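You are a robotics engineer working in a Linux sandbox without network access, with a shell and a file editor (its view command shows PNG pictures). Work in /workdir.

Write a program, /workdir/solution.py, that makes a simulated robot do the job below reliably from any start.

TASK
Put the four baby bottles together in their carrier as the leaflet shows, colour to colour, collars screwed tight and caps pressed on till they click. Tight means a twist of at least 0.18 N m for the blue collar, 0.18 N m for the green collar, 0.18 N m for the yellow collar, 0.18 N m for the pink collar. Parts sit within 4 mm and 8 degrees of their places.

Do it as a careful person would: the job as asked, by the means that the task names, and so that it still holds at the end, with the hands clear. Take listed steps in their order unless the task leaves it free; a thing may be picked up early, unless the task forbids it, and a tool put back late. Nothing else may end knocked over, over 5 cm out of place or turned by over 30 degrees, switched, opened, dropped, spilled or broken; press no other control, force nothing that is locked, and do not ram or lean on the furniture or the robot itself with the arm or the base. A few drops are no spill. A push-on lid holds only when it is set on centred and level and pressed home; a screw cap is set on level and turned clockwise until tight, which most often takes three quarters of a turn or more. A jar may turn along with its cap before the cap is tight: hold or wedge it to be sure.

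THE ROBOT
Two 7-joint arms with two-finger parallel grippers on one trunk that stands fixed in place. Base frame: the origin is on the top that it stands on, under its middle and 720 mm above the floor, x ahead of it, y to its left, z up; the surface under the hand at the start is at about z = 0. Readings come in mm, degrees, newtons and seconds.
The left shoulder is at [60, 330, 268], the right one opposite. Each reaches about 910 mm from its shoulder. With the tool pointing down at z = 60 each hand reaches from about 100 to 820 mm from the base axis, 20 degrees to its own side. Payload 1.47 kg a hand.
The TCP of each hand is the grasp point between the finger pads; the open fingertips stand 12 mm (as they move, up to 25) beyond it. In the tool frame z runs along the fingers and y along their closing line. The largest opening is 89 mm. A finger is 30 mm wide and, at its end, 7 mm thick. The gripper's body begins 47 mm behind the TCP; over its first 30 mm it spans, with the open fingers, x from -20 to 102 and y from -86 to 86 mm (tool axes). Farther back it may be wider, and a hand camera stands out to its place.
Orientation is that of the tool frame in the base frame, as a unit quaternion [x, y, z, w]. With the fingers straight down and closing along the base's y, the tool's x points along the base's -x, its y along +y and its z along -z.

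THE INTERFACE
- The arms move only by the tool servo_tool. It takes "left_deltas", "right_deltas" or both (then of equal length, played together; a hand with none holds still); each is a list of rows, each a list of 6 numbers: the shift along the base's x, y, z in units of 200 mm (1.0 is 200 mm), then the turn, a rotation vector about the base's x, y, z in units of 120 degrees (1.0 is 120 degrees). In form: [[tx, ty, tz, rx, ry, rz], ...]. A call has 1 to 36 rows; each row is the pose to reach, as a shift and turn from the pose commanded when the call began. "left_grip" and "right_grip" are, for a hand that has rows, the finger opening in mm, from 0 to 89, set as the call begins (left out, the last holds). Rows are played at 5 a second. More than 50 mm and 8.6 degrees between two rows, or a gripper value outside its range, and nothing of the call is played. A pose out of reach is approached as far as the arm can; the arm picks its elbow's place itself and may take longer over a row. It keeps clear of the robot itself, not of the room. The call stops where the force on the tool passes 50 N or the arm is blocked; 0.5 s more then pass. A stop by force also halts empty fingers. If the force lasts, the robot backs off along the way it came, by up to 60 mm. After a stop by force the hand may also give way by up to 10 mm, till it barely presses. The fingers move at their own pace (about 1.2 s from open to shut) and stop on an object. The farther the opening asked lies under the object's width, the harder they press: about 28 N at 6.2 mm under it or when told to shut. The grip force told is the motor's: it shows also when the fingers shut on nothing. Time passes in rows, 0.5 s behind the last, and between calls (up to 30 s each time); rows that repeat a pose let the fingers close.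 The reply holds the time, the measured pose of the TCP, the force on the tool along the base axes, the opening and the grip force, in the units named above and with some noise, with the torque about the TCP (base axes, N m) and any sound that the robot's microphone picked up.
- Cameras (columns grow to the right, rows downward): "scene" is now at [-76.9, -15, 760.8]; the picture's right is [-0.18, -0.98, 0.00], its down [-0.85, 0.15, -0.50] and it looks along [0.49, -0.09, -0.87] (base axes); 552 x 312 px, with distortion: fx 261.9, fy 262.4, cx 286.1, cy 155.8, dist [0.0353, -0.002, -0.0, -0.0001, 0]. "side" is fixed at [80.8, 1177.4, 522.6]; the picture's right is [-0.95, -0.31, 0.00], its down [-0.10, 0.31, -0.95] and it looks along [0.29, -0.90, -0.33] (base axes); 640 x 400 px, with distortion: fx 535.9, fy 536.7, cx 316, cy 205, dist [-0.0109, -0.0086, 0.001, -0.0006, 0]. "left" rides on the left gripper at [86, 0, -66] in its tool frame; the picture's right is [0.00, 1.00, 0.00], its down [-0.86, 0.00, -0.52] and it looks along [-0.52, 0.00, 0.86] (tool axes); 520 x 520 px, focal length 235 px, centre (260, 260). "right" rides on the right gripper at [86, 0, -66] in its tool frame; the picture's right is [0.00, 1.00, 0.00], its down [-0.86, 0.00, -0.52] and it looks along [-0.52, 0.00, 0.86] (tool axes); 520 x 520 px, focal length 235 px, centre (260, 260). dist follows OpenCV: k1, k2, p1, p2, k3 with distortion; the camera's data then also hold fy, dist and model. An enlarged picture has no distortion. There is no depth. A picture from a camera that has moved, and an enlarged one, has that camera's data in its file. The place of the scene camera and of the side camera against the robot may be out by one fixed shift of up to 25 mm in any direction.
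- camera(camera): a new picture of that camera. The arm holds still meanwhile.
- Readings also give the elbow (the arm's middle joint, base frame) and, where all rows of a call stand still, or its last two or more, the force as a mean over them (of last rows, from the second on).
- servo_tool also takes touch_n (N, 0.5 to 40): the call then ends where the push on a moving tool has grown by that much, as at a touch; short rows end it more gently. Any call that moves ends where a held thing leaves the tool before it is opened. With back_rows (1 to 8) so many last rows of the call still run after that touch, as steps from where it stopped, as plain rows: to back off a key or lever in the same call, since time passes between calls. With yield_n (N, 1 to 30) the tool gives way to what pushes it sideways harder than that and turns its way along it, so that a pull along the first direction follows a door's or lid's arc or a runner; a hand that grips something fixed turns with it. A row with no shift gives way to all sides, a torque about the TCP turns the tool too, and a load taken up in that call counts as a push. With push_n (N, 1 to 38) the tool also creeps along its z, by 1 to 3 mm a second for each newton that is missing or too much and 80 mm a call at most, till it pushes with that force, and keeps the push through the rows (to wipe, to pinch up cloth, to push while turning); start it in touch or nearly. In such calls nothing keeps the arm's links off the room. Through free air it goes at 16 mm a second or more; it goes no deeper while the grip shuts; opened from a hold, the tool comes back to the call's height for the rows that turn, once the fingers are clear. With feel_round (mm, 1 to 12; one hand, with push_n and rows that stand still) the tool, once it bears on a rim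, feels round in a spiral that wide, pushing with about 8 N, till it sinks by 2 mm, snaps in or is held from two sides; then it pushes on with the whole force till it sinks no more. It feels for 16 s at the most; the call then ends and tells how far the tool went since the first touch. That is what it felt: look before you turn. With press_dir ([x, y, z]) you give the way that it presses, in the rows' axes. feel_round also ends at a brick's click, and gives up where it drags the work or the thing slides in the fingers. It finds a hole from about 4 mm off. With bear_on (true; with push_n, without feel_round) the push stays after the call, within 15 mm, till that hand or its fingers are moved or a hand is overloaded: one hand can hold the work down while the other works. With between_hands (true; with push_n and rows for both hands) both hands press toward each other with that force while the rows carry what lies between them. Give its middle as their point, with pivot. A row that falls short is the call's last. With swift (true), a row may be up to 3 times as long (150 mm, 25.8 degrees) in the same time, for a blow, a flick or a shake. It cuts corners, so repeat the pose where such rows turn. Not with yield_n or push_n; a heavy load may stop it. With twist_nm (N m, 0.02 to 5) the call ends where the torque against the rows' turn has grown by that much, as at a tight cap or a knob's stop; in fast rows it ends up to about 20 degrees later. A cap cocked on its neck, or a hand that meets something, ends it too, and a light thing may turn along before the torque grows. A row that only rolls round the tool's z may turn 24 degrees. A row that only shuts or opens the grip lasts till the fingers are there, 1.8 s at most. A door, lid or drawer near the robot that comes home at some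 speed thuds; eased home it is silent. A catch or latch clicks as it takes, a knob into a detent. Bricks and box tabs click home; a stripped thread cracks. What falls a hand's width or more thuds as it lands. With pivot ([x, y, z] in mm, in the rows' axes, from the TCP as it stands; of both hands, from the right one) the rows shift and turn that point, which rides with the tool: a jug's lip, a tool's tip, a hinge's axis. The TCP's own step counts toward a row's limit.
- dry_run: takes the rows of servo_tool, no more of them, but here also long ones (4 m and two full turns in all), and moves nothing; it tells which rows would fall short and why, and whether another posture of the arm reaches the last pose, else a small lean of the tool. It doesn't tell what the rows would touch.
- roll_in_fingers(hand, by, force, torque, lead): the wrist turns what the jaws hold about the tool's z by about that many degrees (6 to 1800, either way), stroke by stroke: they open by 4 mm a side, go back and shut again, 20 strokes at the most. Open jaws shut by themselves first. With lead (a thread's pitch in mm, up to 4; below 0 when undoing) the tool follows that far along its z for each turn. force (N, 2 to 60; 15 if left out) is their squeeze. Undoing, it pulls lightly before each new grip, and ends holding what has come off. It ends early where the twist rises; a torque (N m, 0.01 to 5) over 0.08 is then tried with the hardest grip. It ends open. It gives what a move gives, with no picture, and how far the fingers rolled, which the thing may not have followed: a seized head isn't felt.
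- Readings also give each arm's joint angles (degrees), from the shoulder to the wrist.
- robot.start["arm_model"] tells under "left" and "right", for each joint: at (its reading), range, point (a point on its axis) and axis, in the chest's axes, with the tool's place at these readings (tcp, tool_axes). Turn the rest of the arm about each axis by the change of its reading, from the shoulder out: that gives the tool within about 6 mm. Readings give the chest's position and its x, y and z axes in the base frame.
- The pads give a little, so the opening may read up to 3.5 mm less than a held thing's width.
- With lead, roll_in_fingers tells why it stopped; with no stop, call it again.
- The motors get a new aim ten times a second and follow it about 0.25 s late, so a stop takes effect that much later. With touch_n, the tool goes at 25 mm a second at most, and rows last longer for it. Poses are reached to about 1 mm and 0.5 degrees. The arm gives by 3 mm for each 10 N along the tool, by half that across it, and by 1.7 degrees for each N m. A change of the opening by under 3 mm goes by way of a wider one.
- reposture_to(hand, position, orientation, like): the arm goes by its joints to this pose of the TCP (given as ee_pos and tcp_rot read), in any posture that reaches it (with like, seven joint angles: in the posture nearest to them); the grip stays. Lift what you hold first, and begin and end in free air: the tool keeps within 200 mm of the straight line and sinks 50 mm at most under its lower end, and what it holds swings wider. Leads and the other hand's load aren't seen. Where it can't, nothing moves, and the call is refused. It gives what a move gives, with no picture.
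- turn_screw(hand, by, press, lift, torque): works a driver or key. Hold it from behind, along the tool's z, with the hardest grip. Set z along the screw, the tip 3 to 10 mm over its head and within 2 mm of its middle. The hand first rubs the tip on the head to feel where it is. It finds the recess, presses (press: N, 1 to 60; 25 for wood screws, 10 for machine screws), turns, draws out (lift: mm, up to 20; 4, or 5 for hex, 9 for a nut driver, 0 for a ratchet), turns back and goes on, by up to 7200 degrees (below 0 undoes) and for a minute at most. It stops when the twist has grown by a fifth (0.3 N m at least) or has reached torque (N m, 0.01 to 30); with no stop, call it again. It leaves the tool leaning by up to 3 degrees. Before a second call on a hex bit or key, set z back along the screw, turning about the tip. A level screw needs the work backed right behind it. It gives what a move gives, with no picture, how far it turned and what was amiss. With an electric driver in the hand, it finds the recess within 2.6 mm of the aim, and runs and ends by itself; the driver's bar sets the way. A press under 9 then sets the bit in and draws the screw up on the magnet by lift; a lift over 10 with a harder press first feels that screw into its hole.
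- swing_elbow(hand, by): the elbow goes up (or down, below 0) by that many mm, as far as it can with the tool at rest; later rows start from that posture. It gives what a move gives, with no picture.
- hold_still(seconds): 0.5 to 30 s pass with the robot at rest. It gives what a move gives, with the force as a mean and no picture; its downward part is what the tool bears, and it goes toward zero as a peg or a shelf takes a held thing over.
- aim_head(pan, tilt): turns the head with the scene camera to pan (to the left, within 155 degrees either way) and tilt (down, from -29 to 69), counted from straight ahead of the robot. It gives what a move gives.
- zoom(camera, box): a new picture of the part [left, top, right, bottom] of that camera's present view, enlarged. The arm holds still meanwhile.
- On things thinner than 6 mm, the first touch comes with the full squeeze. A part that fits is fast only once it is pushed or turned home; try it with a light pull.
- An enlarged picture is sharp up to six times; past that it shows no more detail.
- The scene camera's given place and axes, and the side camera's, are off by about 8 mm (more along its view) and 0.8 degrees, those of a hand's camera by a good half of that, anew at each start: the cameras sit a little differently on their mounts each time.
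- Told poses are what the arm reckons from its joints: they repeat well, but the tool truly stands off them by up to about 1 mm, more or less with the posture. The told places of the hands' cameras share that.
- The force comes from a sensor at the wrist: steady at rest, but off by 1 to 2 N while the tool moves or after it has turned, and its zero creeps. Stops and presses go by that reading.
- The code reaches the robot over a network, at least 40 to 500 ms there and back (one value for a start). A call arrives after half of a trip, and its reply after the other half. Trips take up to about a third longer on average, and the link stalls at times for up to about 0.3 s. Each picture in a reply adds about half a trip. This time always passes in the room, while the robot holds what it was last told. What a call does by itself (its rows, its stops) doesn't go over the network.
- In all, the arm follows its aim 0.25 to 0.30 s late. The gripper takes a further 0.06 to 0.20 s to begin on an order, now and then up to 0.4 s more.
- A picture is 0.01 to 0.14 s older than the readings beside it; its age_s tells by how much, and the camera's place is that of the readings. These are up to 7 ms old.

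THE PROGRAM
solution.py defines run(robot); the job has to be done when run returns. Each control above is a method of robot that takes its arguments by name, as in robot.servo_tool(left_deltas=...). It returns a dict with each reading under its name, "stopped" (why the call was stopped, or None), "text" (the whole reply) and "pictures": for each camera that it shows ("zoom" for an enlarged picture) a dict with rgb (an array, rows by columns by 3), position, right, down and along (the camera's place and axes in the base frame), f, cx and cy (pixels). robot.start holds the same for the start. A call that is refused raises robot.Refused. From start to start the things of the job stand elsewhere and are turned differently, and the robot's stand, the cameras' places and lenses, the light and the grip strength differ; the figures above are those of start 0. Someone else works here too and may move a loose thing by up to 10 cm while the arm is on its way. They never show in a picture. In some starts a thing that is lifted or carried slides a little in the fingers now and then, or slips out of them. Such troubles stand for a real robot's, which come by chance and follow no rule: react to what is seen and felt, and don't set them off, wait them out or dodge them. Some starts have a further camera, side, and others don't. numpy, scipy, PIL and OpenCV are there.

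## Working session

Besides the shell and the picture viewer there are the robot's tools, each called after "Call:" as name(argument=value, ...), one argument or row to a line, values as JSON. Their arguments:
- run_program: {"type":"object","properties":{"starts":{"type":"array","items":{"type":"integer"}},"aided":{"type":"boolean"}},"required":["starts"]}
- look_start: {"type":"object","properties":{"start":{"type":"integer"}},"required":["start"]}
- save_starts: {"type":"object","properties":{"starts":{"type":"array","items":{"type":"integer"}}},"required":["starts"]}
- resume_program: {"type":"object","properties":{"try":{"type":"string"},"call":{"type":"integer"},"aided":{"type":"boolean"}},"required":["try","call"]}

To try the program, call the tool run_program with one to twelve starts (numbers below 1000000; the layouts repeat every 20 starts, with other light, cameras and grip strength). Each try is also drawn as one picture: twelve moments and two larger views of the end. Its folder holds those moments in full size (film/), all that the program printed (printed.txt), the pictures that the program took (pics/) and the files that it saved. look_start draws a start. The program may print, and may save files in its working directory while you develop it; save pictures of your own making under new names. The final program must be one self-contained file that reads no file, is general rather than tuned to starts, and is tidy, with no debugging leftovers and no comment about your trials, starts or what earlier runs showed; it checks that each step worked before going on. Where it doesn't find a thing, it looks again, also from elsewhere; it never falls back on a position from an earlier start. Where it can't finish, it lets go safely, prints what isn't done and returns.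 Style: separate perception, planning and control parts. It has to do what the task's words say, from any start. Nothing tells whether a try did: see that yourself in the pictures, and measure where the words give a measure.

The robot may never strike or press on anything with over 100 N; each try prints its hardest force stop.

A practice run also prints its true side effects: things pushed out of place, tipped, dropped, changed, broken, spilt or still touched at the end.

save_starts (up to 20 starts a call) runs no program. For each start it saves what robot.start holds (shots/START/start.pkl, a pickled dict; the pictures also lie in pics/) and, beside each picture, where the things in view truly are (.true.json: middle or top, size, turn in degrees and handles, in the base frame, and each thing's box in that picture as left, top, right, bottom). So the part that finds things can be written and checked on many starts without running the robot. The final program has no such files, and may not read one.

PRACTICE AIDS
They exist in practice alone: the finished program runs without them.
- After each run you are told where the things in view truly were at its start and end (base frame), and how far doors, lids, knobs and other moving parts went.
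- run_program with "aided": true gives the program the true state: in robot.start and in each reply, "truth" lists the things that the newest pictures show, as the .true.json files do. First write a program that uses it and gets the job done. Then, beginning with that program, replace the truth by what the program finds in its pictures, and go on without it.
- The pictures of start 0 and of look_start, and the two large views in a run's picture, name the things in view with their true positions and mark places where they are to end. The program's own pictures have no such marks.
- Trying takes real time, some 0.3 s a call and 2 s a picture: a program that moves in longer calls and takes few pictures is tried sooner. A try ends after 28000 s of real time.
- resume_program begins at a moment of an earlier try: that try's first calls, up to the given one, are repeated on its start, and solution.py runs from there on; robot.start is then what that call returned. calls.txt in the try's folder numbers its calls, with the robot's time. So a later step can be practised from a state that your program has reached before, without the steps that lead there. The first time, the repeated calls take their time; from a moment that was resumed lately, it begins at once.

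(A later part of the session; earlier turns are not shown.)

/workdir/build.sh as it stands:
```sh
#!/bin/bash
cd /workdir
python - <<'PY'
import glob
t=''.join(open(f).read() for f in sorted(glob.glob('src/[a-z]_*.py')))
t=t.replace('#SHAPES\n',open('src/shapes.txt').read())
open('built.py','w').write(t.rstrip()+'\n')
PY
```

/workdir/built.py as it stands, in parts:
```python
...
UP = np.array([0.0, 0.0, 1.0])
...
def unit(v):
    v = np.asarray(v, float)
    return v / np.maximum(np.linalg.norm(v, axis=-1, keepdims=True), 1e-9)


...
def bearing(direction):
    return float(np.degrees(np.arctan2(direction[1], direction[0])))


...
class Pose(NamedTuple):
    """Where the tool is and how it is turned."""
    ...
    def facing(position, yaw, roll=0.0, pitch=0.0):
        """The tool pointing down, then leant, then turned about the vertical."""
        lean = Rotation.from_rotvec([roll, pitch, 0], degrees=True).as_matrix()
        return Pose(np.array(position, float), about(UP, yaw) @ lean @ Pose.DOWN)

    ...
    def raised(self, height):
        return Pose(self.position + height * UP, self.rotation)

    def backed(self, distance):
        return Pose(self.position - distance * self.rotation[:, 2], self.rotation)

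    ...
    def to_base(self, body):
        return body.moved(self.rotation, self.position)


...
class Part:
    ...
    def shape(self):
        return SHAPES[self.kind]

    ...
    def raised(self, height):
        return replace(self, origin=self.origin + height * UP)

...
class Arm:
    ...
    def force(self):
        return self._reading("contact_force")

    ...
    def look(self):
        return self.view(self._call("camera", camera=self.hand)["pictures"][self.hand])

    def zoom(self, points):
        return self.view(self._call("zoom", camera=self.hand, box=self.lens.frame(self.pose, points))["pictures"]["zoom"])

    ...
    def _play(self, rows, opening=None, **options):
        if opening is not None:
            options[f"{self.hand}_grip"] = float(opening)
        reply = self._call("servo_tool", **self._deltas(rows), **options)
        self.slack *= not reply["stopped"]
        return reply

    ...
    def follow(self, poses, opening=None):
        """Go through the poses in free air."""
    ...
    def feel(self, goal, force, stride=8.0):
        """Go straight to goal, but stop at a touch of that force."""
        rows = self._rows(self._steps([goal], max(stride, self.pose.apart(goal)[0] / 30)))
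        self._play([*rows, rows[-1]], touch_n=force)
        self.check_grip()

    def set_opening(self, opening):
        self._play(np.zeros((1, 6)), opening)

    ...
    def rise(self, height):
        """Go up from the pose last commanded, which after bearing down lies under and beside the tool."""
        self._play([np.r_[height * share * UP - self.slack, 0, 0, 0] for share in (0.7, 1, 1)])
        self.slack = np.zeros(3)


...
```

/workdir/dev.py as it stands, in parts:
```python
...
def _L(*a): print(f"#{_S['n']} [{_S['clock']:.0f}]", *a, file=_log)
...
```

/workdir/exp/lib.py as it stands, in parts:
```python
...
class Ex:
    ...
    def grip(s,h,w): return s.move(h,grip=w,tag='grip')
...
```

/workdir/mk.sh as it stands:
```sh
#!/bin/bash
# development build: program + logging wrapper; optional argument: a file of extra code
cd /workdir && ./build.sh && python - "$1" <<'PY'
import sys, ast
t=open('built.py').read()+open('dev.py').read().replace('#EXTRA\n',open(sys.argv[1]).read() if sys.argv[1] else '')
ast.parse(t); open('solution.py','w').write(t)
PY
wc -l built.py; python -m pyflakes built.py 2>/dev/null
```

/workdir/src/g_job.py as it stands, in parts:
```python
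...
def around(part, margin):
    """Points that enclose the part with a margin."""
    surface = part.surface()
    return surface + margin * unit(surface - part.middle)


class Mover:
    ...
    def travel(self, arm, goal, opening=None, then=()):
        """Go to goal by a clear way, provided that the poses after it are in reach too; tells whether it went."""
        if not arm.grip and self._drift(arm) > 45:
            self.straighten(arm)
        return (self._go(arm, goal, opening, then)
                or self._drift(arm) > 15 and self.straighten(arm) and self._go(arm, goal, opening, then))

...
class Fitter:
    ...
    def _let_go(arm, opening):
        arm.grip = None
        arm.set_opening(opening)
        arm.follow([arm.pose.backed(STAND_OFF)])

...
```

View /workdir/view/a.png

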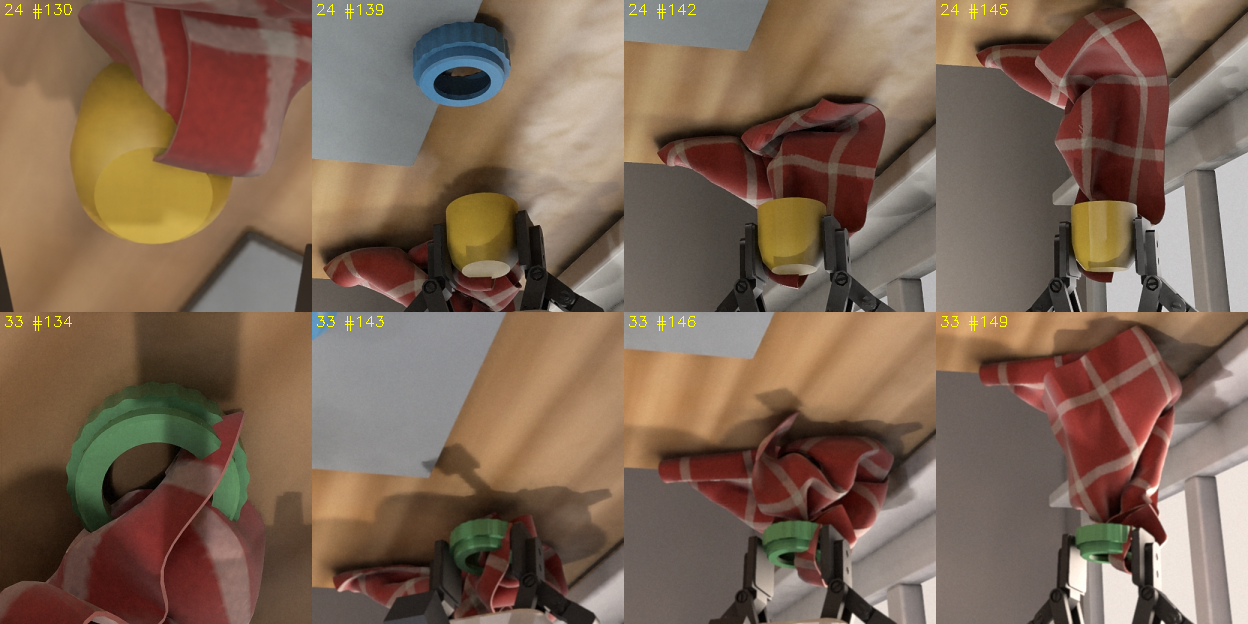

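```bash
cd /workdir && sed -n 139,143p runs/020_start33/calls.txt | cut -c1-150; sed -n 136,138p runs/020_start24/calls.txt | cut -c1-150; cat src/shapes.txt; cat pw; sed -n 1,60p src/b_fit.py
```

```text
139 219.9 s servo_tool
140 220.2 s dry_run
141 225.6 s servo_tool
142 229.4 s hold_still
143 229.7 s zoom
136 158.5 s dry_run
137 163.5 s servo_tool
138 167.0 s hold_still
SHAPES = {
    "bottle": Shape([(23.5, 0), (25.5, 3), (25.5, 76.5), (24.0, 76.5), (24.0, 79), (22.6, 84), (17.0, 93.5), (17.2, 110)],
                    painted=(0, 76.5), top_bore=15.3, foot_bore=20.5, bare=GLASS),
    "teat": Shape([(12.1, 0), (14.5, 3), (14.5, 7), (17.5, 7), (17.5, 10), (13.2, 10), (13.2, 19), (11.6, 24), (8.8, 27.3),
                   (5.7, 29.3), (4.9, 35), (5.7, 38.5), (5.0, 41.3), (1.5, 43.7)]),
    "collar": Shape([(24.6, 0), (24.6, 12), (21.5, 12), (21.5, 17.9), (20.4, 19)], top_bore=14.3, foot_bore=20.0),
    "cap": Shape([(24.65, 0), (24.75, 26.4), (22.05, 38), (15.9, 46)], foot_bore=22.0),
}
WELL = Shape([(31.0, 0), (31.0, 8.3), (31.0, 19.1), (31.0, 22)], painted=(8.3, 19.1), top_bore=28.4)
#!/usr/bin/env python
# pw RUN from to [filter] [RUN from to filter]...: saved pictures by file number -> view/a.png
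import sys,glob,os
sys.path.insert(0,'/workdir'); import tools, numpy as np, cv2
from PIL import Image
a=sys.argv[1:]; ims=[];lab=[]
while a:
    run,lo,hi,flt=a[:4]; a=a[4:]
    for f in sorted(glob.glob(f'/workdir/runs/{run}/pics/*.png'),key=lambda f:int(os.path.basename(f).split('_')[0])):
        n=int(os.path.basename(f).split('_')[0])
        if int(lo)<=n<=int(hi) and (flt=='-' or flt in f):
            im=np.array(Image.open(f).convert('RGB')); s=360/max(im.shape[:2]); ims.append(cv2.resize(im,None,fx=s,fy=s,interpolation=cv2.INTER_AREA)); lab.append(f'{run[-2:]} #{n}')
print(lab); tools.montage(ims[:16],4,'/workdir/view/a.png',1,lab[:16])

# ======================================================================================
# Perception
# ======================================================================================


def soft_step(x, width):
    return np.clip(0.5 + x / (2 * width), 0, 1)


def tones(rgb):
    """Log brightness, redness and yellowness of each pixel."""
    r, g, b = np.log(cv2.GaussianBlur(rgb.astype(np.float32), (0, 0), 0.6) + 6).transpose(2, 0, 1)
    return np.dstack([(r + g + b) / 3, r - g, (r + g) / 2 - b])


def wood_tone(pictures):
    """The table's colour in a camera's pictures, against which all other colours are judged."""
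    chroma = np.concatenate([tones(p["rgb"])[:300:3, ::3, 1:].reshape(-1, 2) for p in pictures])
    red, yellow = chroma.T
    return np.median(chroma[(red > 0.1) & (red < 0.55) & (yellow > 0.25) & (yellow < 0.95)], 0)


def disc(diameter):
    return cv2.getStructuringElement(cv2.MORPH_ELLIPSE, (int(diameter) | 1,) * 2)


def patches(mask, seeds):
    """The connected pieces of a mask that hold a seed."""
    labels, _ = ndimage.label(mask)
    return np.isin(labels, labels[seeds > 0]) & (mask > 0)


def cloth_mask(tone, stripe):
    """The towel's pixels: its red, and the mixtures of red and white next to that; a stripe is so many pixels wide."""
    _, red, yellow = cv2.GaussianBlur(tone, (0, 0), 0.3 + stripe / 25).transpose(2, 0, 1)
    stray = np.abs(yellow + 0.25 - 0.57 * red)
    mixed = np.uint8((red > -0.03) & (stray < 0.08) | (red > 0.42) & (stray < 0.14))
    cloth = patches(cv2.morphologyEx(mixed, cv2.MORPH_OPEN, disc(stripe / 4)), cv2.erode(mixed & (red > 0.42), disc(stripe)))
    return np.uint8(ndimage.binary_fill_holes(cv2.morphologyEx(np.uint8(cloth), cv2.MORPH_CLOSE, disc(stripe))))


def paint_shares(tone):
    """How surely each pixel has each paint or is glass, from its hue against the wood's; last, its lightness."""
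    light, red, yellow = tone.transpose(2, 0, 1)
    off_grey = red - 0.52 * yellow
    rich = soft_step(yellow - 0.19, 0.1)
    reddish = soft_step(red - 0.17 * yellow + 0.005, 0.04)
    return np.dstack([
        soft_step(-0.6 * red - 0.8 * yellow - 0.69, 0.13) * soft_step(-yellow - 0.5, 0.08),
        soft_step(-off_grey - 0.22, 0.12) * soft_step(yellow + 0.5, 0.08) * soft_step(-red - 0.2, 0.06),
        rich * (1 - reddish) * soft_step(red + 0.25, 0.05),
        soft_step(off_grey - 0.19, 0.1) * soft_step(-yellow - 0.02, 0.07),
        rich * reddish * soft_step(0.12 + 0.3 * yellow - red, 0.05),
        soft_step(-yellow - 0.22, 0.08) * soft_step(yellow + 0.85, 0.1) * soft_step(0.16 - np.abs(off_grey), 0.05),
        light / 0.6]).astype(np.float32)


def camera_axes(picture):
    return Rotation.from_matrix(np.array([picture["right"], picture["down"], picture["along"]]).T).as_matrix()
```

```bash
cd /workdir && cat > exp/e11.py <<'EOF'
_RESUME = "/workdir/runs/020_start33/state_141.pkl"
def _strip(fitter, part, roll=8, push=15):
    table, arm, left = fitter.table, fitter.mover.arms["right"], fitter.mover.arms["left"]
    towel, foot = table.ground.towel, part.middle * [1, 1, 0]
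    toward = unit(towel.cells[np.linalg.norm(towel.cells - foot, axis=1) < 80].mean(0) - foot)
    tcp = foot + (part.shape.radius + 17) * toward + 25 * UP
    _L("toward", toward, tcp)
    def see(): left.zoom(np.array([foot + d for d in ([70, 0, 0], [-70, 0, 0], [0, 0, 70], [0, 60, 0])]))
    for sign in (1, -1):
        pose = Pose.facing(tcp, bearing(toward) - 90 * sign, -roll * sign)
        if fitter.mover.travel(arm, pose.raised(80), 0, then=[pose]): break
    arm.feel(pose.raised(-5), 5); see(); arm.zoom(around(part, 40))
    arm._play(np.zeros((3, 6)), push_n=push)
    for w in (35, 60, 75, 89):
        arm._play(np.zeros((5, 6)), w, push_n=push); see()
    arm.zoom(around(part, 60))
    arm.rise(60); see(); arm.follow([pose.raised(120)]); see(); arm.look()
def _experiment(fitter):
    arm = fitter.mover.arms["right"]
    arm.feel(arm.pose.raised(-28), 3)
    part = arm.pose.to_base(arm.grip.held)
    fitter.table.loose.append(part)
    fitter._let_go(arm, 63)
    _strip(fitter, part)
EOF
./mk.sh exp/e11.py
```

```text
2265 built.py
```

Call:
resume_program(
  try="020_start33",
  call=141,
  aided=true,
)

```text
start 33: the program ran to its end; ended at 269 s after 23 calls; force stops 0; side effects: none; picture: runs/021_start33/film.png
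truly, at the start (base frame, mm): bottle carrier middle [359.0, 13.0, 15.0], turned -90.0 degrees; blue baby bottle middle [486.0, 24.0, 55.0], turned 62.0 degrees; rubber teat middle [366.0, 336.0, 30.0], turned 91.0 degrees; green baby bottle middle [438.0, 398.0, 63.0], turned 9.0 degrees; rubber teat middle [482.0, 320.0, 30.0], turned -94.0 degrees; yellow baby bottle middle [631.0, 323.0, 55.0], turned -98.0 degrees; rubber teat middle [282.0, 417.0, 30.0], turned 91.0 degrees; pink baby bottle middle [365.0, 419.0, 63.0], turned -89.0 degrees; rubber teat middle [185.0, 368.0, 22.0], turned 7.0 degrees; blue collar middle [287.0, -207.0, 18.0], turned 90.0 degrees; blue bottle cap middle [385.0, -214.0, 31.0], turned -39.0 degrees; green collar middle [535.0, -447.0, 13.0], turned -136.0 degrees; green bottle cap middle [476.0, -127.0, 23.0], turned -149.0 degrees; yellow collar middle [581.0, -205.0, 10.0], turned -125.0 degrees; yellow bottle cap middle [369.0, -365.0, 31.0], turned -72.0 degrees; pink collar middle [187.0, -120.0, 10.0], turned -113.0 degrees
truly, at the end (base frame, mm): bottle carrier middle [359.0, 13.0, 15.0], turned -90.0 degrees; blue baby bottle middle [486.0, 24.0, 55.0], turned 62.0 degrees; rubber teat middle [366.0, 336.0, 30.0], turned 91.0 degrees; green baby bottle middle [438.0, 398.0, 63.0], turned 9.0 degrees; rubber teat middle [482.0, 320.0, 30.0], turned -94.0 degrees; yellow baby bottle middle [631.0, 323.0, 55.0], turned -98.0 degrees; rubber teat middle [282.0, 417.0, 30.0], turned 91.0 degrees; pink baby bottle middle [365.0, 419.0, 63.0], turned -89.0 degrees; rubber teat middle [185.0, 368.0, 22.0], turned 7.0 degrees; blue collar middle [287.0, -207.0, 18.0], turned 90.0 degrees; blue bottle cap middle [385.0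, -214.0, 31.0], turned -39.0 degrees; green collar middle [524.0, -430.0, 14.0], turned -123.0 degrees; green bottle cap middle [476.0, -127.0, 23.0], turned -149.0 degrees; yellow collar middle [581.0, -205.0, 10.0], turned -125.0 degrees; yellow bottle cap middle [369.0, -365.0, 31.0], turned -72.0 degrees; pink collar middle [187.0, -120.0, 10.0], turned -113.0 degrees
calls 164 pics 10 clock 268 real 209 cpu 1 MB 122 cpus 2
```

```bash
cd /workdir && ./lg 021_start33 141 170 170 && ./pw 021_start33 1 999 -
```

```text
#142 [228] r 5 {touch_n: 3} [ 534. -444.2 28.2] [-51. -0. -9.] F [0.0, -0.1, 1.3] Mz -0.01 w 49.9 stopped in row 5: touch
#143 [229] r 1 {right_grip: 63.0} [ 533.8 -444.3 28.1] [-51. -0. -9.] F [0.0, 0.0, 0.0] Mz 0.0 w 62.7
#144 [231] r 3 {} [ 527.5 -436.2 92.6] [-51. -0. -9.] F [0.1, 0.1, -0.1] Mz 0.01 w 62.7
#144 [231] toward [ 0.4 -0.9 0. ] [ 553.5 -483.7 25. ]
#146 [236] r 20 {right_grip: 0.0} [ 553.4 -483.7 104.5] [-154. -8. -0.] F [0.0, -0.3, 0.6] Mz -0.05 w 0.0
#147 [240] r 12 {touch_n: 5} [ 553.9 -484.7 35.3] [-154. -8. -0.] F [0.4, -0.3, 2.2] Mz 0.0 w 0.0 stopped in row 11: touch
#150 [243] r 3 {push_n: 15} [ 555.2 -484.2 32.5] [-154. -8. 0.] F [-2.2, -0.6, 12.2] Mz 0.0 w 0.0
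#151 [246] r 5 {push_n: 15, right_grip: 35.0} [ 555.6 -484.9 25. ] [-154. -7. 0.] F [-0.5, -2.0, 11.8] Mz 0.0 w 37.6
#153 [253] r 5 {push_n: 15, right_grip: 60.0} [ 553.7 -482.9 19.7] [-155. -8. -0.] F [0.4, -0.7, 4.7] Mz -0.01 w 62.5
#155 [255] r 5 {push_n: 15, right_grip: 75.0} [ 554.5 -482. 12.4] [-155. -8. 1.] F [1.0, -1.7, 8.5] Mz -0.01 w 78.1
#157 [263] r 5 {push_n: 15, right_grip: 89.0} [ 553.8 -481.1 9.1] [-155. -7. 0.] F [0.7, -0.3, 5.3] Mz 0.01 w 90.9
#160 [265] r 3 {} [ 551.7 -480.1 66. ] [-155. -8. 0.] F [-0.1, -0.2, 0.0] Mz -0.01 w 88.9
#162 [268] r 4 {} [ 553.9 -483.9 145.1] [-154. -8. 0.] F [-0.1, 0.0, 0.0] Mz 0.0 w 88.9
['33 #177', '33 #178', '33 #181', '33 #183', '33 #186', '33 #188', '33 #189', '33 #191', '33 #194', '33 #195']
```

View /workdir/view/a.png

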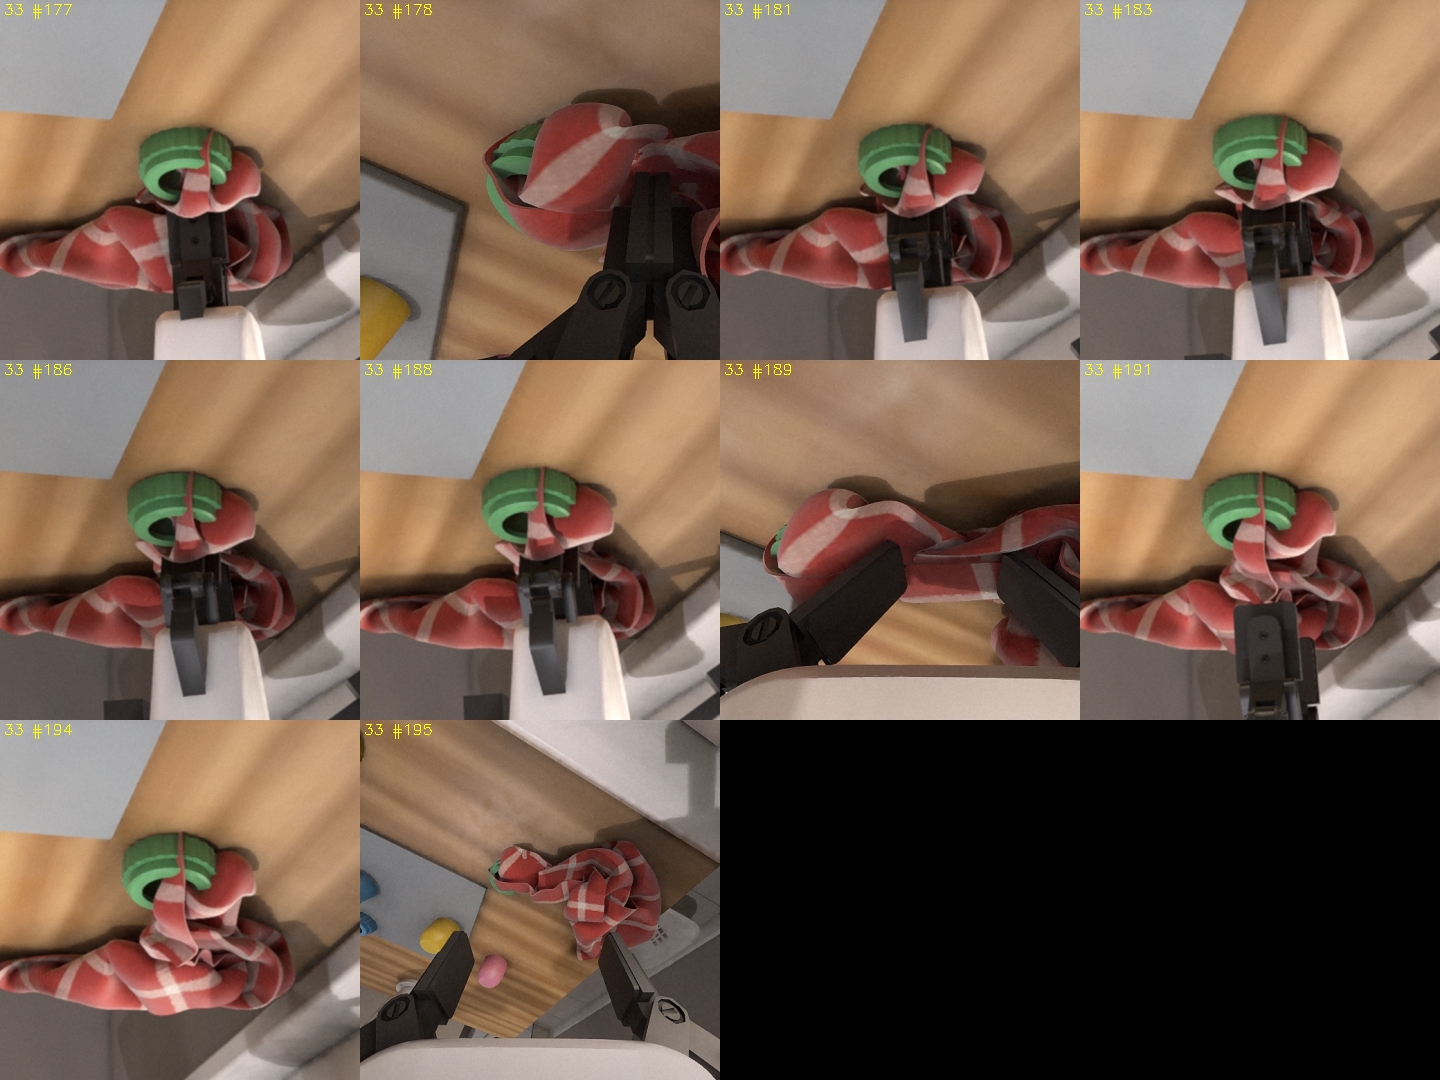

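```bash
cd /workdir && cat > exp/e12.py <<'EOF'
_RESUME = "/workdir/runs/020_start33/state_141.pkl"
def _experiment(fitter):
    arm, left = fitter.mover.arms["right"], fitter.mover.arms["left"]
    start = arm.pose
    arm.follow([Pose(np.array([530, -480, 400.]), start.rotation), Pose.facing([440, -330, 400.], -20)])
    goal = Pose.facing([440, -330, 310], -90, 0, -60)
    left.follow([goal.backed(170)], 88); left.look()
    left.follow([goal]); left.set_opening(0); left.look()
    top = arm.pose
    for k in range(8):
        arm._play([np.r_[0, 0, 5 * j, 0, 0, 0] for j in (1, 2, 3, 3)])
        _L("PULL", arm.force, left.force, left.opening)
        if k % 2: left.look()
        if abs(arm.force[2]) > 20: break
    arm.look()
EOF
./mk.sh exp/e12.py
```

```text
2265 built.py
```

Call:
resume_program(
  try="020_start33",
  call=141,
  aided=false,
)

```text
start 33: the program ran to its end; ended at 256 s after 19 calls; force stops 0; side effects: red towel was pushed out of place; bb green collar is still touched; red towel is still touched; picture: runs/022_start33/film.png
truly, at the start (base frame, mm): bottle carrier middle [359.0, 13.0, 15.0], turned -90.0 degrees; blue baby bottle middle [486.0, 24.0, 55.0], turned 62.0 degrees; rubber teat middle [366.0, 336.0, 30.0], turned 91.0 degrees; green baby bottle middle [438.0, 398.0, 63.0], turned 9.0 degrees; rubber teat middle [482.0, 320.0, 30.0], turned -94.0 degrees; yellow baby bottle middle [631.0, 323.0, 55.0], turned -98.0 degrees; rubber teat middle [282.0, 417.0, 30.0], turned 91.0 degrees; pink baby bottle middle [365.0, 419.0, 63.0], turned -89.0 degrees; rubber teat middle [185.0, 368.0, 22.0], turned 7.0 degrees; blue collar middle [287.0, -207.0, 18.0], turned 90.0 degrees; blue bottle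 cap middle [385.0, -214.0, 31.0], turned -39.0 degrees; green collar middle [535.0, -447.0, 13.0], turned -136.0 degrees; green bottle cap middle [476.0, -127.0, 23.0], turned -149.0 degrees; yellow collar middle [581.0, -205.0, 10.0], turned -125.0 degrees; yellow bottle cap middle [369.0, -365.0, 31.0], turned -72.0 degrees; pink collar middle [187.0, -120.0, 10.0], turned -113.0 degrees
truly, at the end (base frame, mm): bottle carrier middle [359.0, 13.0, 15.0], turned -90.0 degrees; blue baby bottle middle [486.0, 24.0, 55.0], turned 62.0 degrees; rubber teat middle [366.0, 336.0, 30.0], turned 91.0 degrees; green baby bottle middle [438.0, 398.0, 63.0], turned 9.0 degrees; rubber teat middle [482.0, 320.0, 30.0], turned -94.0 degrees; yellow baby bottle middle [631.0, 323.0, 55.0], turned -98.0 degrees; rubber teat middle [282.0, 417.0, 30.0], turned 91.0 degrees; pink baby bottle middle [365.0, 419.0, 63.0], turned -89.0 degrees; rubber teat middle [185.0, 368.0, 22.0], turned 7.0 degrees; blue collar middle [287.0, -207.0, 18.0], turned 90.0 degrees; blue bottle cap middle [385.0, -214.0, 31.0], turned -39.0 degrees; green collar middle [441.0, -330.0, 504.0], turned -106.0 degrees; green bottle cap middle [476.0, -127.0, 23.0], turned -149.0 degrees; yellow collar middle [581.0, -205.0, 10.0], turned -125.0 degrees; yellow bottle cap middle [369.0, -365.0, 31.0], turned -72.0 degrees; pink collar middle [187.0, -120.0, 10.0], turned -113.0 degrees
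calls 160 pics 7 clock 255 real 159 cpu 1 MB 122 cpus 2
```

```bash
cd /workdir && ./lg 022_start33 141 170 150 && ./pw 022_start33 1 999 -
```

```text
#142 [231] r 23 {} [ 440. -330. 399.6] [-20. 0. -0.] F [0.1, 0.1, -0.4] Mz 0.02 w 49.9
#143 [233] l 7 {left_grip: 88.0} [ 440.2 -182.3 395.3] [-90. -0. -60.] F [0.3, -0.1, -0.4] Mz -0.03 w 88.9
#145 [236] l 6 {} [ 439.5 -330.2 310. ] [-90. 0. -60.] F [0.3, 0.0, 0.0] Mz -0.03 w 88.9
#146 [239] l 1 {left_grip: 0.0} [ 439.7 -330.2 309.6] [-90. 0. -60.] F [0.2, 0.1, 0.1] Mz 0.0 w 2.9
#148 [241] r 4 {} [ 440.3 -329.9 414.7] [-20. 0. -0.] F [0.1, 0.1, 0.0] Mz 0.02 w 49.9
#148 [241] PULL [0.1 0.1 0. ] [ 0.8 0.4 -0.4] 2.9
#149 [242] r 4 {} [ 440.4 -330. 430.1] [-20. 0. -0.] F [0.1, 0.1, -0.2] Mz 0.03 w 49.9
#149 [242] PULL [ 0.1 0.1 -0.2] [ 0.6 0. -0.6] 2.9
#151 [245] r 4 {} [ 440.4 -329.9 444.4] [-20. 0. -0.] F [0.1, 0.1, -0.1] Mz 0.03 w 49.9
#151 [245] PULL [ 0.1 0.1 -0.1] [ 0.5 0. -0.1] 2.9
#152 [246] r 4 {} [ 440. -330.1 459.6] [-20. 0. -0.] F [0.0, 0.1, -0.4] Mz 0.02 w 49.9
#152 [246] PULL [ 0. 0.1 -0.4] [ 0.6 -0.1 -0.3] 2.9
#154 [249] r 4 {} [ 440.4 -330.4 474.7] [-20. 0. -0.] F [0.1, -0.3, -0.4] Mz 0.03 w 49.9
#154 [249] PULL [ 0.1 -0.3 -0.4] [ 0.5 -0.3 -0.5] 2.9
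#155 [251] r 4 {} [ 440.1 -330.4 489.5] [-20. 0. -0.] F [0.1, -0.1, -0.2] Mz 0.02 w 49.9
#155 [251] PULL [ 0.1 -0.1 -0.2] [ 0.6 -0.3 -0.3] 2.9
#157 [253] r 4 {} [ 439.9 -330.3 504.7] [-20. 0. -0.] F [-0.2, 0.1, -0.4] Mz 0.02 w 49.9
#157 [253] PULL [-0.2 0.1 -0.4] [ 0.4 -0.2 -0.3] 2.9
#158 [255] r 4 {} [ 440.3 -329.7 519.6] [-20. 0. -0.] F [0.0, 0.3, 0.0] Mz 0.02 w 49.9
#158 [255] PULL [0. 0.3 0. ] [ 0.4 -0.2 -0.3] 2.9
['33 #173', '33 #176', '33 #179', '33 #183', '33 #186', '33 #189', '33 #190']
```

View /workdir/view/a.png

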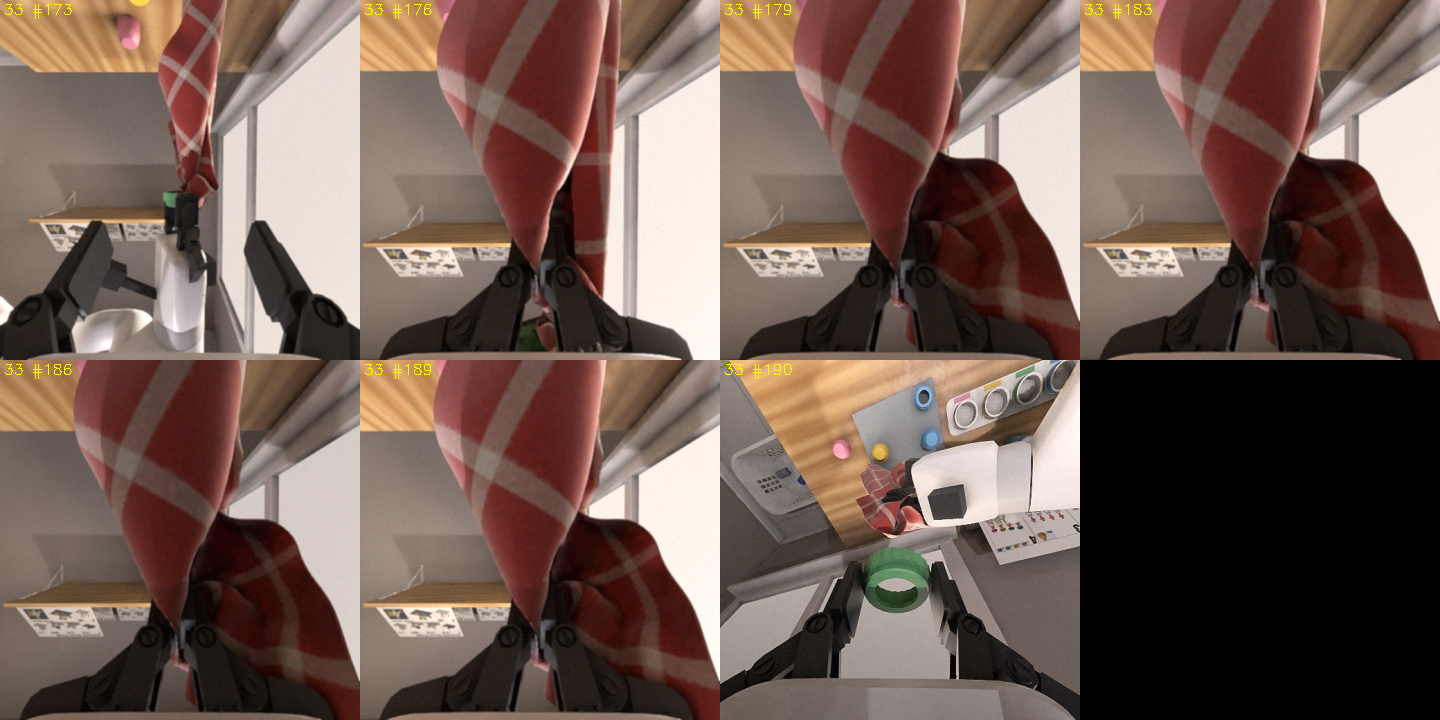

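```bash
cd /workdir && cp -r src exp/src_before_ctx6 && sed -n 60,175p src/b_fit.py && cat exp/e8.py && cat exp/pl10.py | head -30
```

```text
    return Rotation.from_matrix(np.array([picture["right"], picture["down"], picture["along"]]).T).as_matrix()


class Lens:
    """One hand's camera: how it rides on the tool, how far it is off that, and its colour cast."""

    def __init__(self, picture, tool):
        position, rotation = tool
        self.place = (np.array(picture["position"]) - position) @ rotation
        self.axes = rotation.T @ camera_axes(picture)
        self.focal, self.width = picture["f"], len(picture["rgb"])
        self.error = np.zeros(6)
        self.wood = wood_tone([picture])

    def on(self, tool):
        """The camera's place and axes for a pose of the tool."""
        position, rotation = tool
        eye = position + rotation @ (self.place + self.axes @ self.error[:3])
        return eye, rotation @ self.axes @ Rotation.from_rotvec(self.error[3:]).as_matrix()

    def frame(self, tool, points):
        """The square of the picture that holds the points."""
        eye, axes = self.on(tool)
        local = (points - eye) @ axes
        pixels = np.clip(self.width / 2 + self.focal * local[:, :2] / np.maximum(local[:, 2:], 1), 0, self.width)
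        half = max(np.ptp(pixels, axis=0).max(), self.width / 6) / 2
        middle = np.clip((pixels.min(0) + pixels.max(0)) / 2, half, self.width - half)
        return [*map(float, middle - half), *map(float, middle + half)]


class View:
    """A picture from a hand camera, with the means to go between it and the room."""

    def __init__(self, picture, lens, tcp, opening):
        self.picture, self.lens, self.opening = picture, lens, opening
        self.tool = (np.array(tcp, float), camera_axes(picture) @ lens.axes.T)
        self.focal = picture["f"]
        self.centre = np.array([picture["cx"], picture["cy"]]) - 0.5
        self.extent = np.array(picture["rgb"].shape[1::-1])
        self.remount()
        self.recolour()

    def recolour(self):
        """Take over the lens's present colour cast."""
        self.tones = tones(self.picture["rgb"])
        self.tones[..., 1:] -= self.lens.wood
        self.cloth = cloth_mask(self.tones, min(8 * self.focal / self.eye[2], 40))
        self.paints = paint_shares(self.tones) * (1 - self.cloth[..., None])

    def remount(self):
        """Take over the lens's present correction."""
        self.eye, self.axes = self.lens.on(self.tool)
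        self.open = self._unobstructed()

    def _unobstructed(self):
        mask = np.ones(self.extent[::-1], np.uint8)
        position, rotation = self.tool
        pick = np.array(np.meshgrid([0, 1], [0, 1], [0, 1])).reshape(3, -1).T
        for low, high in gripper_boxes(self.opening)[:-3]:
            corners = np.where(pick, high + 0.7, low - 0.7) @ rotation.T + position
            if self.depth(corners).min() > 3:
                hull = cv2.convexHull(np.clip(self.project(corners), -2e4, 2e4).astype(np.int32))
                cv2.fillConvexPoly(mask, hull, 0)
        return mask

    def depth(self, points):
        return (points - self.eye) @ self.axes[:, 2]

    def project(self, points):
        local = (points - self.eye) @ self.axes
        depth = local[..., 2:]
        return np.where(depth > 1, self.centre + self.focal * local[..., :2] / np.maximum(depth, 1), -1e4)

    def sample(self, image, pixels, smooth=True):
        grid = pixels.reshape(-1, pixels.shape[-2], 2).astype(np.float32)
        mode = cv2.INTER_LINEAR if smooth else cv2.INTER_NEAREST
        return cv2.remap(image, grid, None, mode).reshape(pixels.shape[:-1] + image.shape[2:])

    def sees(self, points):
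        return self.sample(self.open, self.project(points), smooth=False) > 0

    def shows_cloth(self, points):
        return self.sample(self.cloth, self.project(points), smooth=False) > 0


@dataclass
class Scan:
    """How much like each predicted edge the picture looks, at a row of offsets across it."""
    view: View
    points: np.ndarray
    gradients: np.ndarray
    offsets: np.ndarray
    response: np.ndarray
    paint: np.ndarray
    contrast: np.ndarray
    inside: np.ndarray

    REACH = 9
    BAND = 2


def scan_edges(view, body, others, step):
    """Search the picture across the body's visible edges, in steps of so many mm."""
    distance = np.linalg.norm(body.middle - view.eye)
    if view.depth(body.middle) < 0.3 * distance:
        return None
    reliance = np.clip(step, 0.3, 1.0)
    step = max(step, 0.6 * view.depth(body.middle) / view.focal)
    edges = body.edges(view.eye, float(np.clip(np.round(2.5 * step), 2.5, 5.0)))
    edges = edges[view.sees(edges.points) & ~view.shows_cloth(edges.points + 2 * edges.inward)]
    edges = edges[~blocked(edges.points, view.eye, others)]
    if len(edges.points) < 8:
        return None
    pixels = view.project(edges.points)
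    across = unit(view.project(edges.points + 0.1 * edges.tangents) - pixels)[:, ::-1] * [1, -1]
    inward = ((view.project(edges.points + 0.1 * edges.inward) - pixels) * across).sum(1)
def assemble(table, fitter):
    home = table.ground.towel.middle
    _save(fitter)
    for k in range(2):
        towel = table.ground.towel
        near = min(table.loose, key=lambda p: towel.gap(p.middle))
        _L("NEAR", _P(near), towel.gap(near.middle), table.missing())
        if table.missing():
            worth = np.linalg.norm(towel.cells - home, axis=1) - 0.6 * np.linalg.norm(towel.cells - table.carrier.middle, axis=1)
            place = towel.cells[worth.argmax()]
        elif towel.gap(near.middle) < 35: place = near.middle * [1, 1, 0]
        else: break
        try: fitter.fold_towel(place, 70 * unit(home - place))
        except Mishap: break
        _L("SHIFT", table.ground.towel.middle - home)
import sys; sys.path.insert(0,'/workdir')
import os; os.chdir('/tmp')
import importlib.util, numpy as np, time, glob
spec=importlib.util.spec_from_file_location('solution','/workdir/solution.py'); S=importlib.util.module_from_spec(spec); sys.modules['solution']=S; spec.loader.exec_module(S)
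rng=np.random.default_rng(int(sys.argv[1]))
for run in sys.argv[2:]:
    states=sorted(glob.glob(f'/workdir/runs/{run}/state_*.pkl'),key=lambda p:int(p.split('_')[-1][:-4]))
    for kind,tilt,k in (('teat',112,4),('teat',112,4),('cap',129,-2),('cap',180,-2),('collar',180,8),('collar',90,8)):
        if len(states)<10 and kind!='teat': continue
        f=S._load(states[k],None); t=f.table
        c=[p for p in t.loose if p.kind==kind]
        if not c: continue
        p=c[rng.integers(len(c))]; t.loose.remove(p); z=p.lowest
        p=S.replace(p,axis=S.about(S.heading(rng.uniform(0,360)),tilt)@S.UP); p=p.raised(z-p.lowest); t.loose.append(p)
        colour=p.colour if kind!='teat' else 'blue'; out=[]; t0=time.time()
        if len(t.stacks[colour])!=S.KINDS.index(kind): continue
        start=p.middle
        for _ in range(5):
            seat=t.seat(kind,colour); tr=f.planner.next_transfer(p,seat)
            if not tr: out.append('NONE'); break
            if tr.goal is seat: out.append('seat'); break
            out.append(f"{'' if tr.part is p else 'other '}{tr.hand[0]}{S._lean(tr.grip):.0f}>{tr.goal.tilt:.0f}+{tr.goal.lowest:.0f}")
            t.loose.remove(tr.part); q=tr.goal.upright() if tr.goal.tilt<45 else tr.goal; q=q.raised(-q.lowest); t.loose.append(q)
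            if tr.part is p: p=q
        print(run[-2:],kind,tilt,start.round(),out,round(time.time()-t0),flush=True)
```

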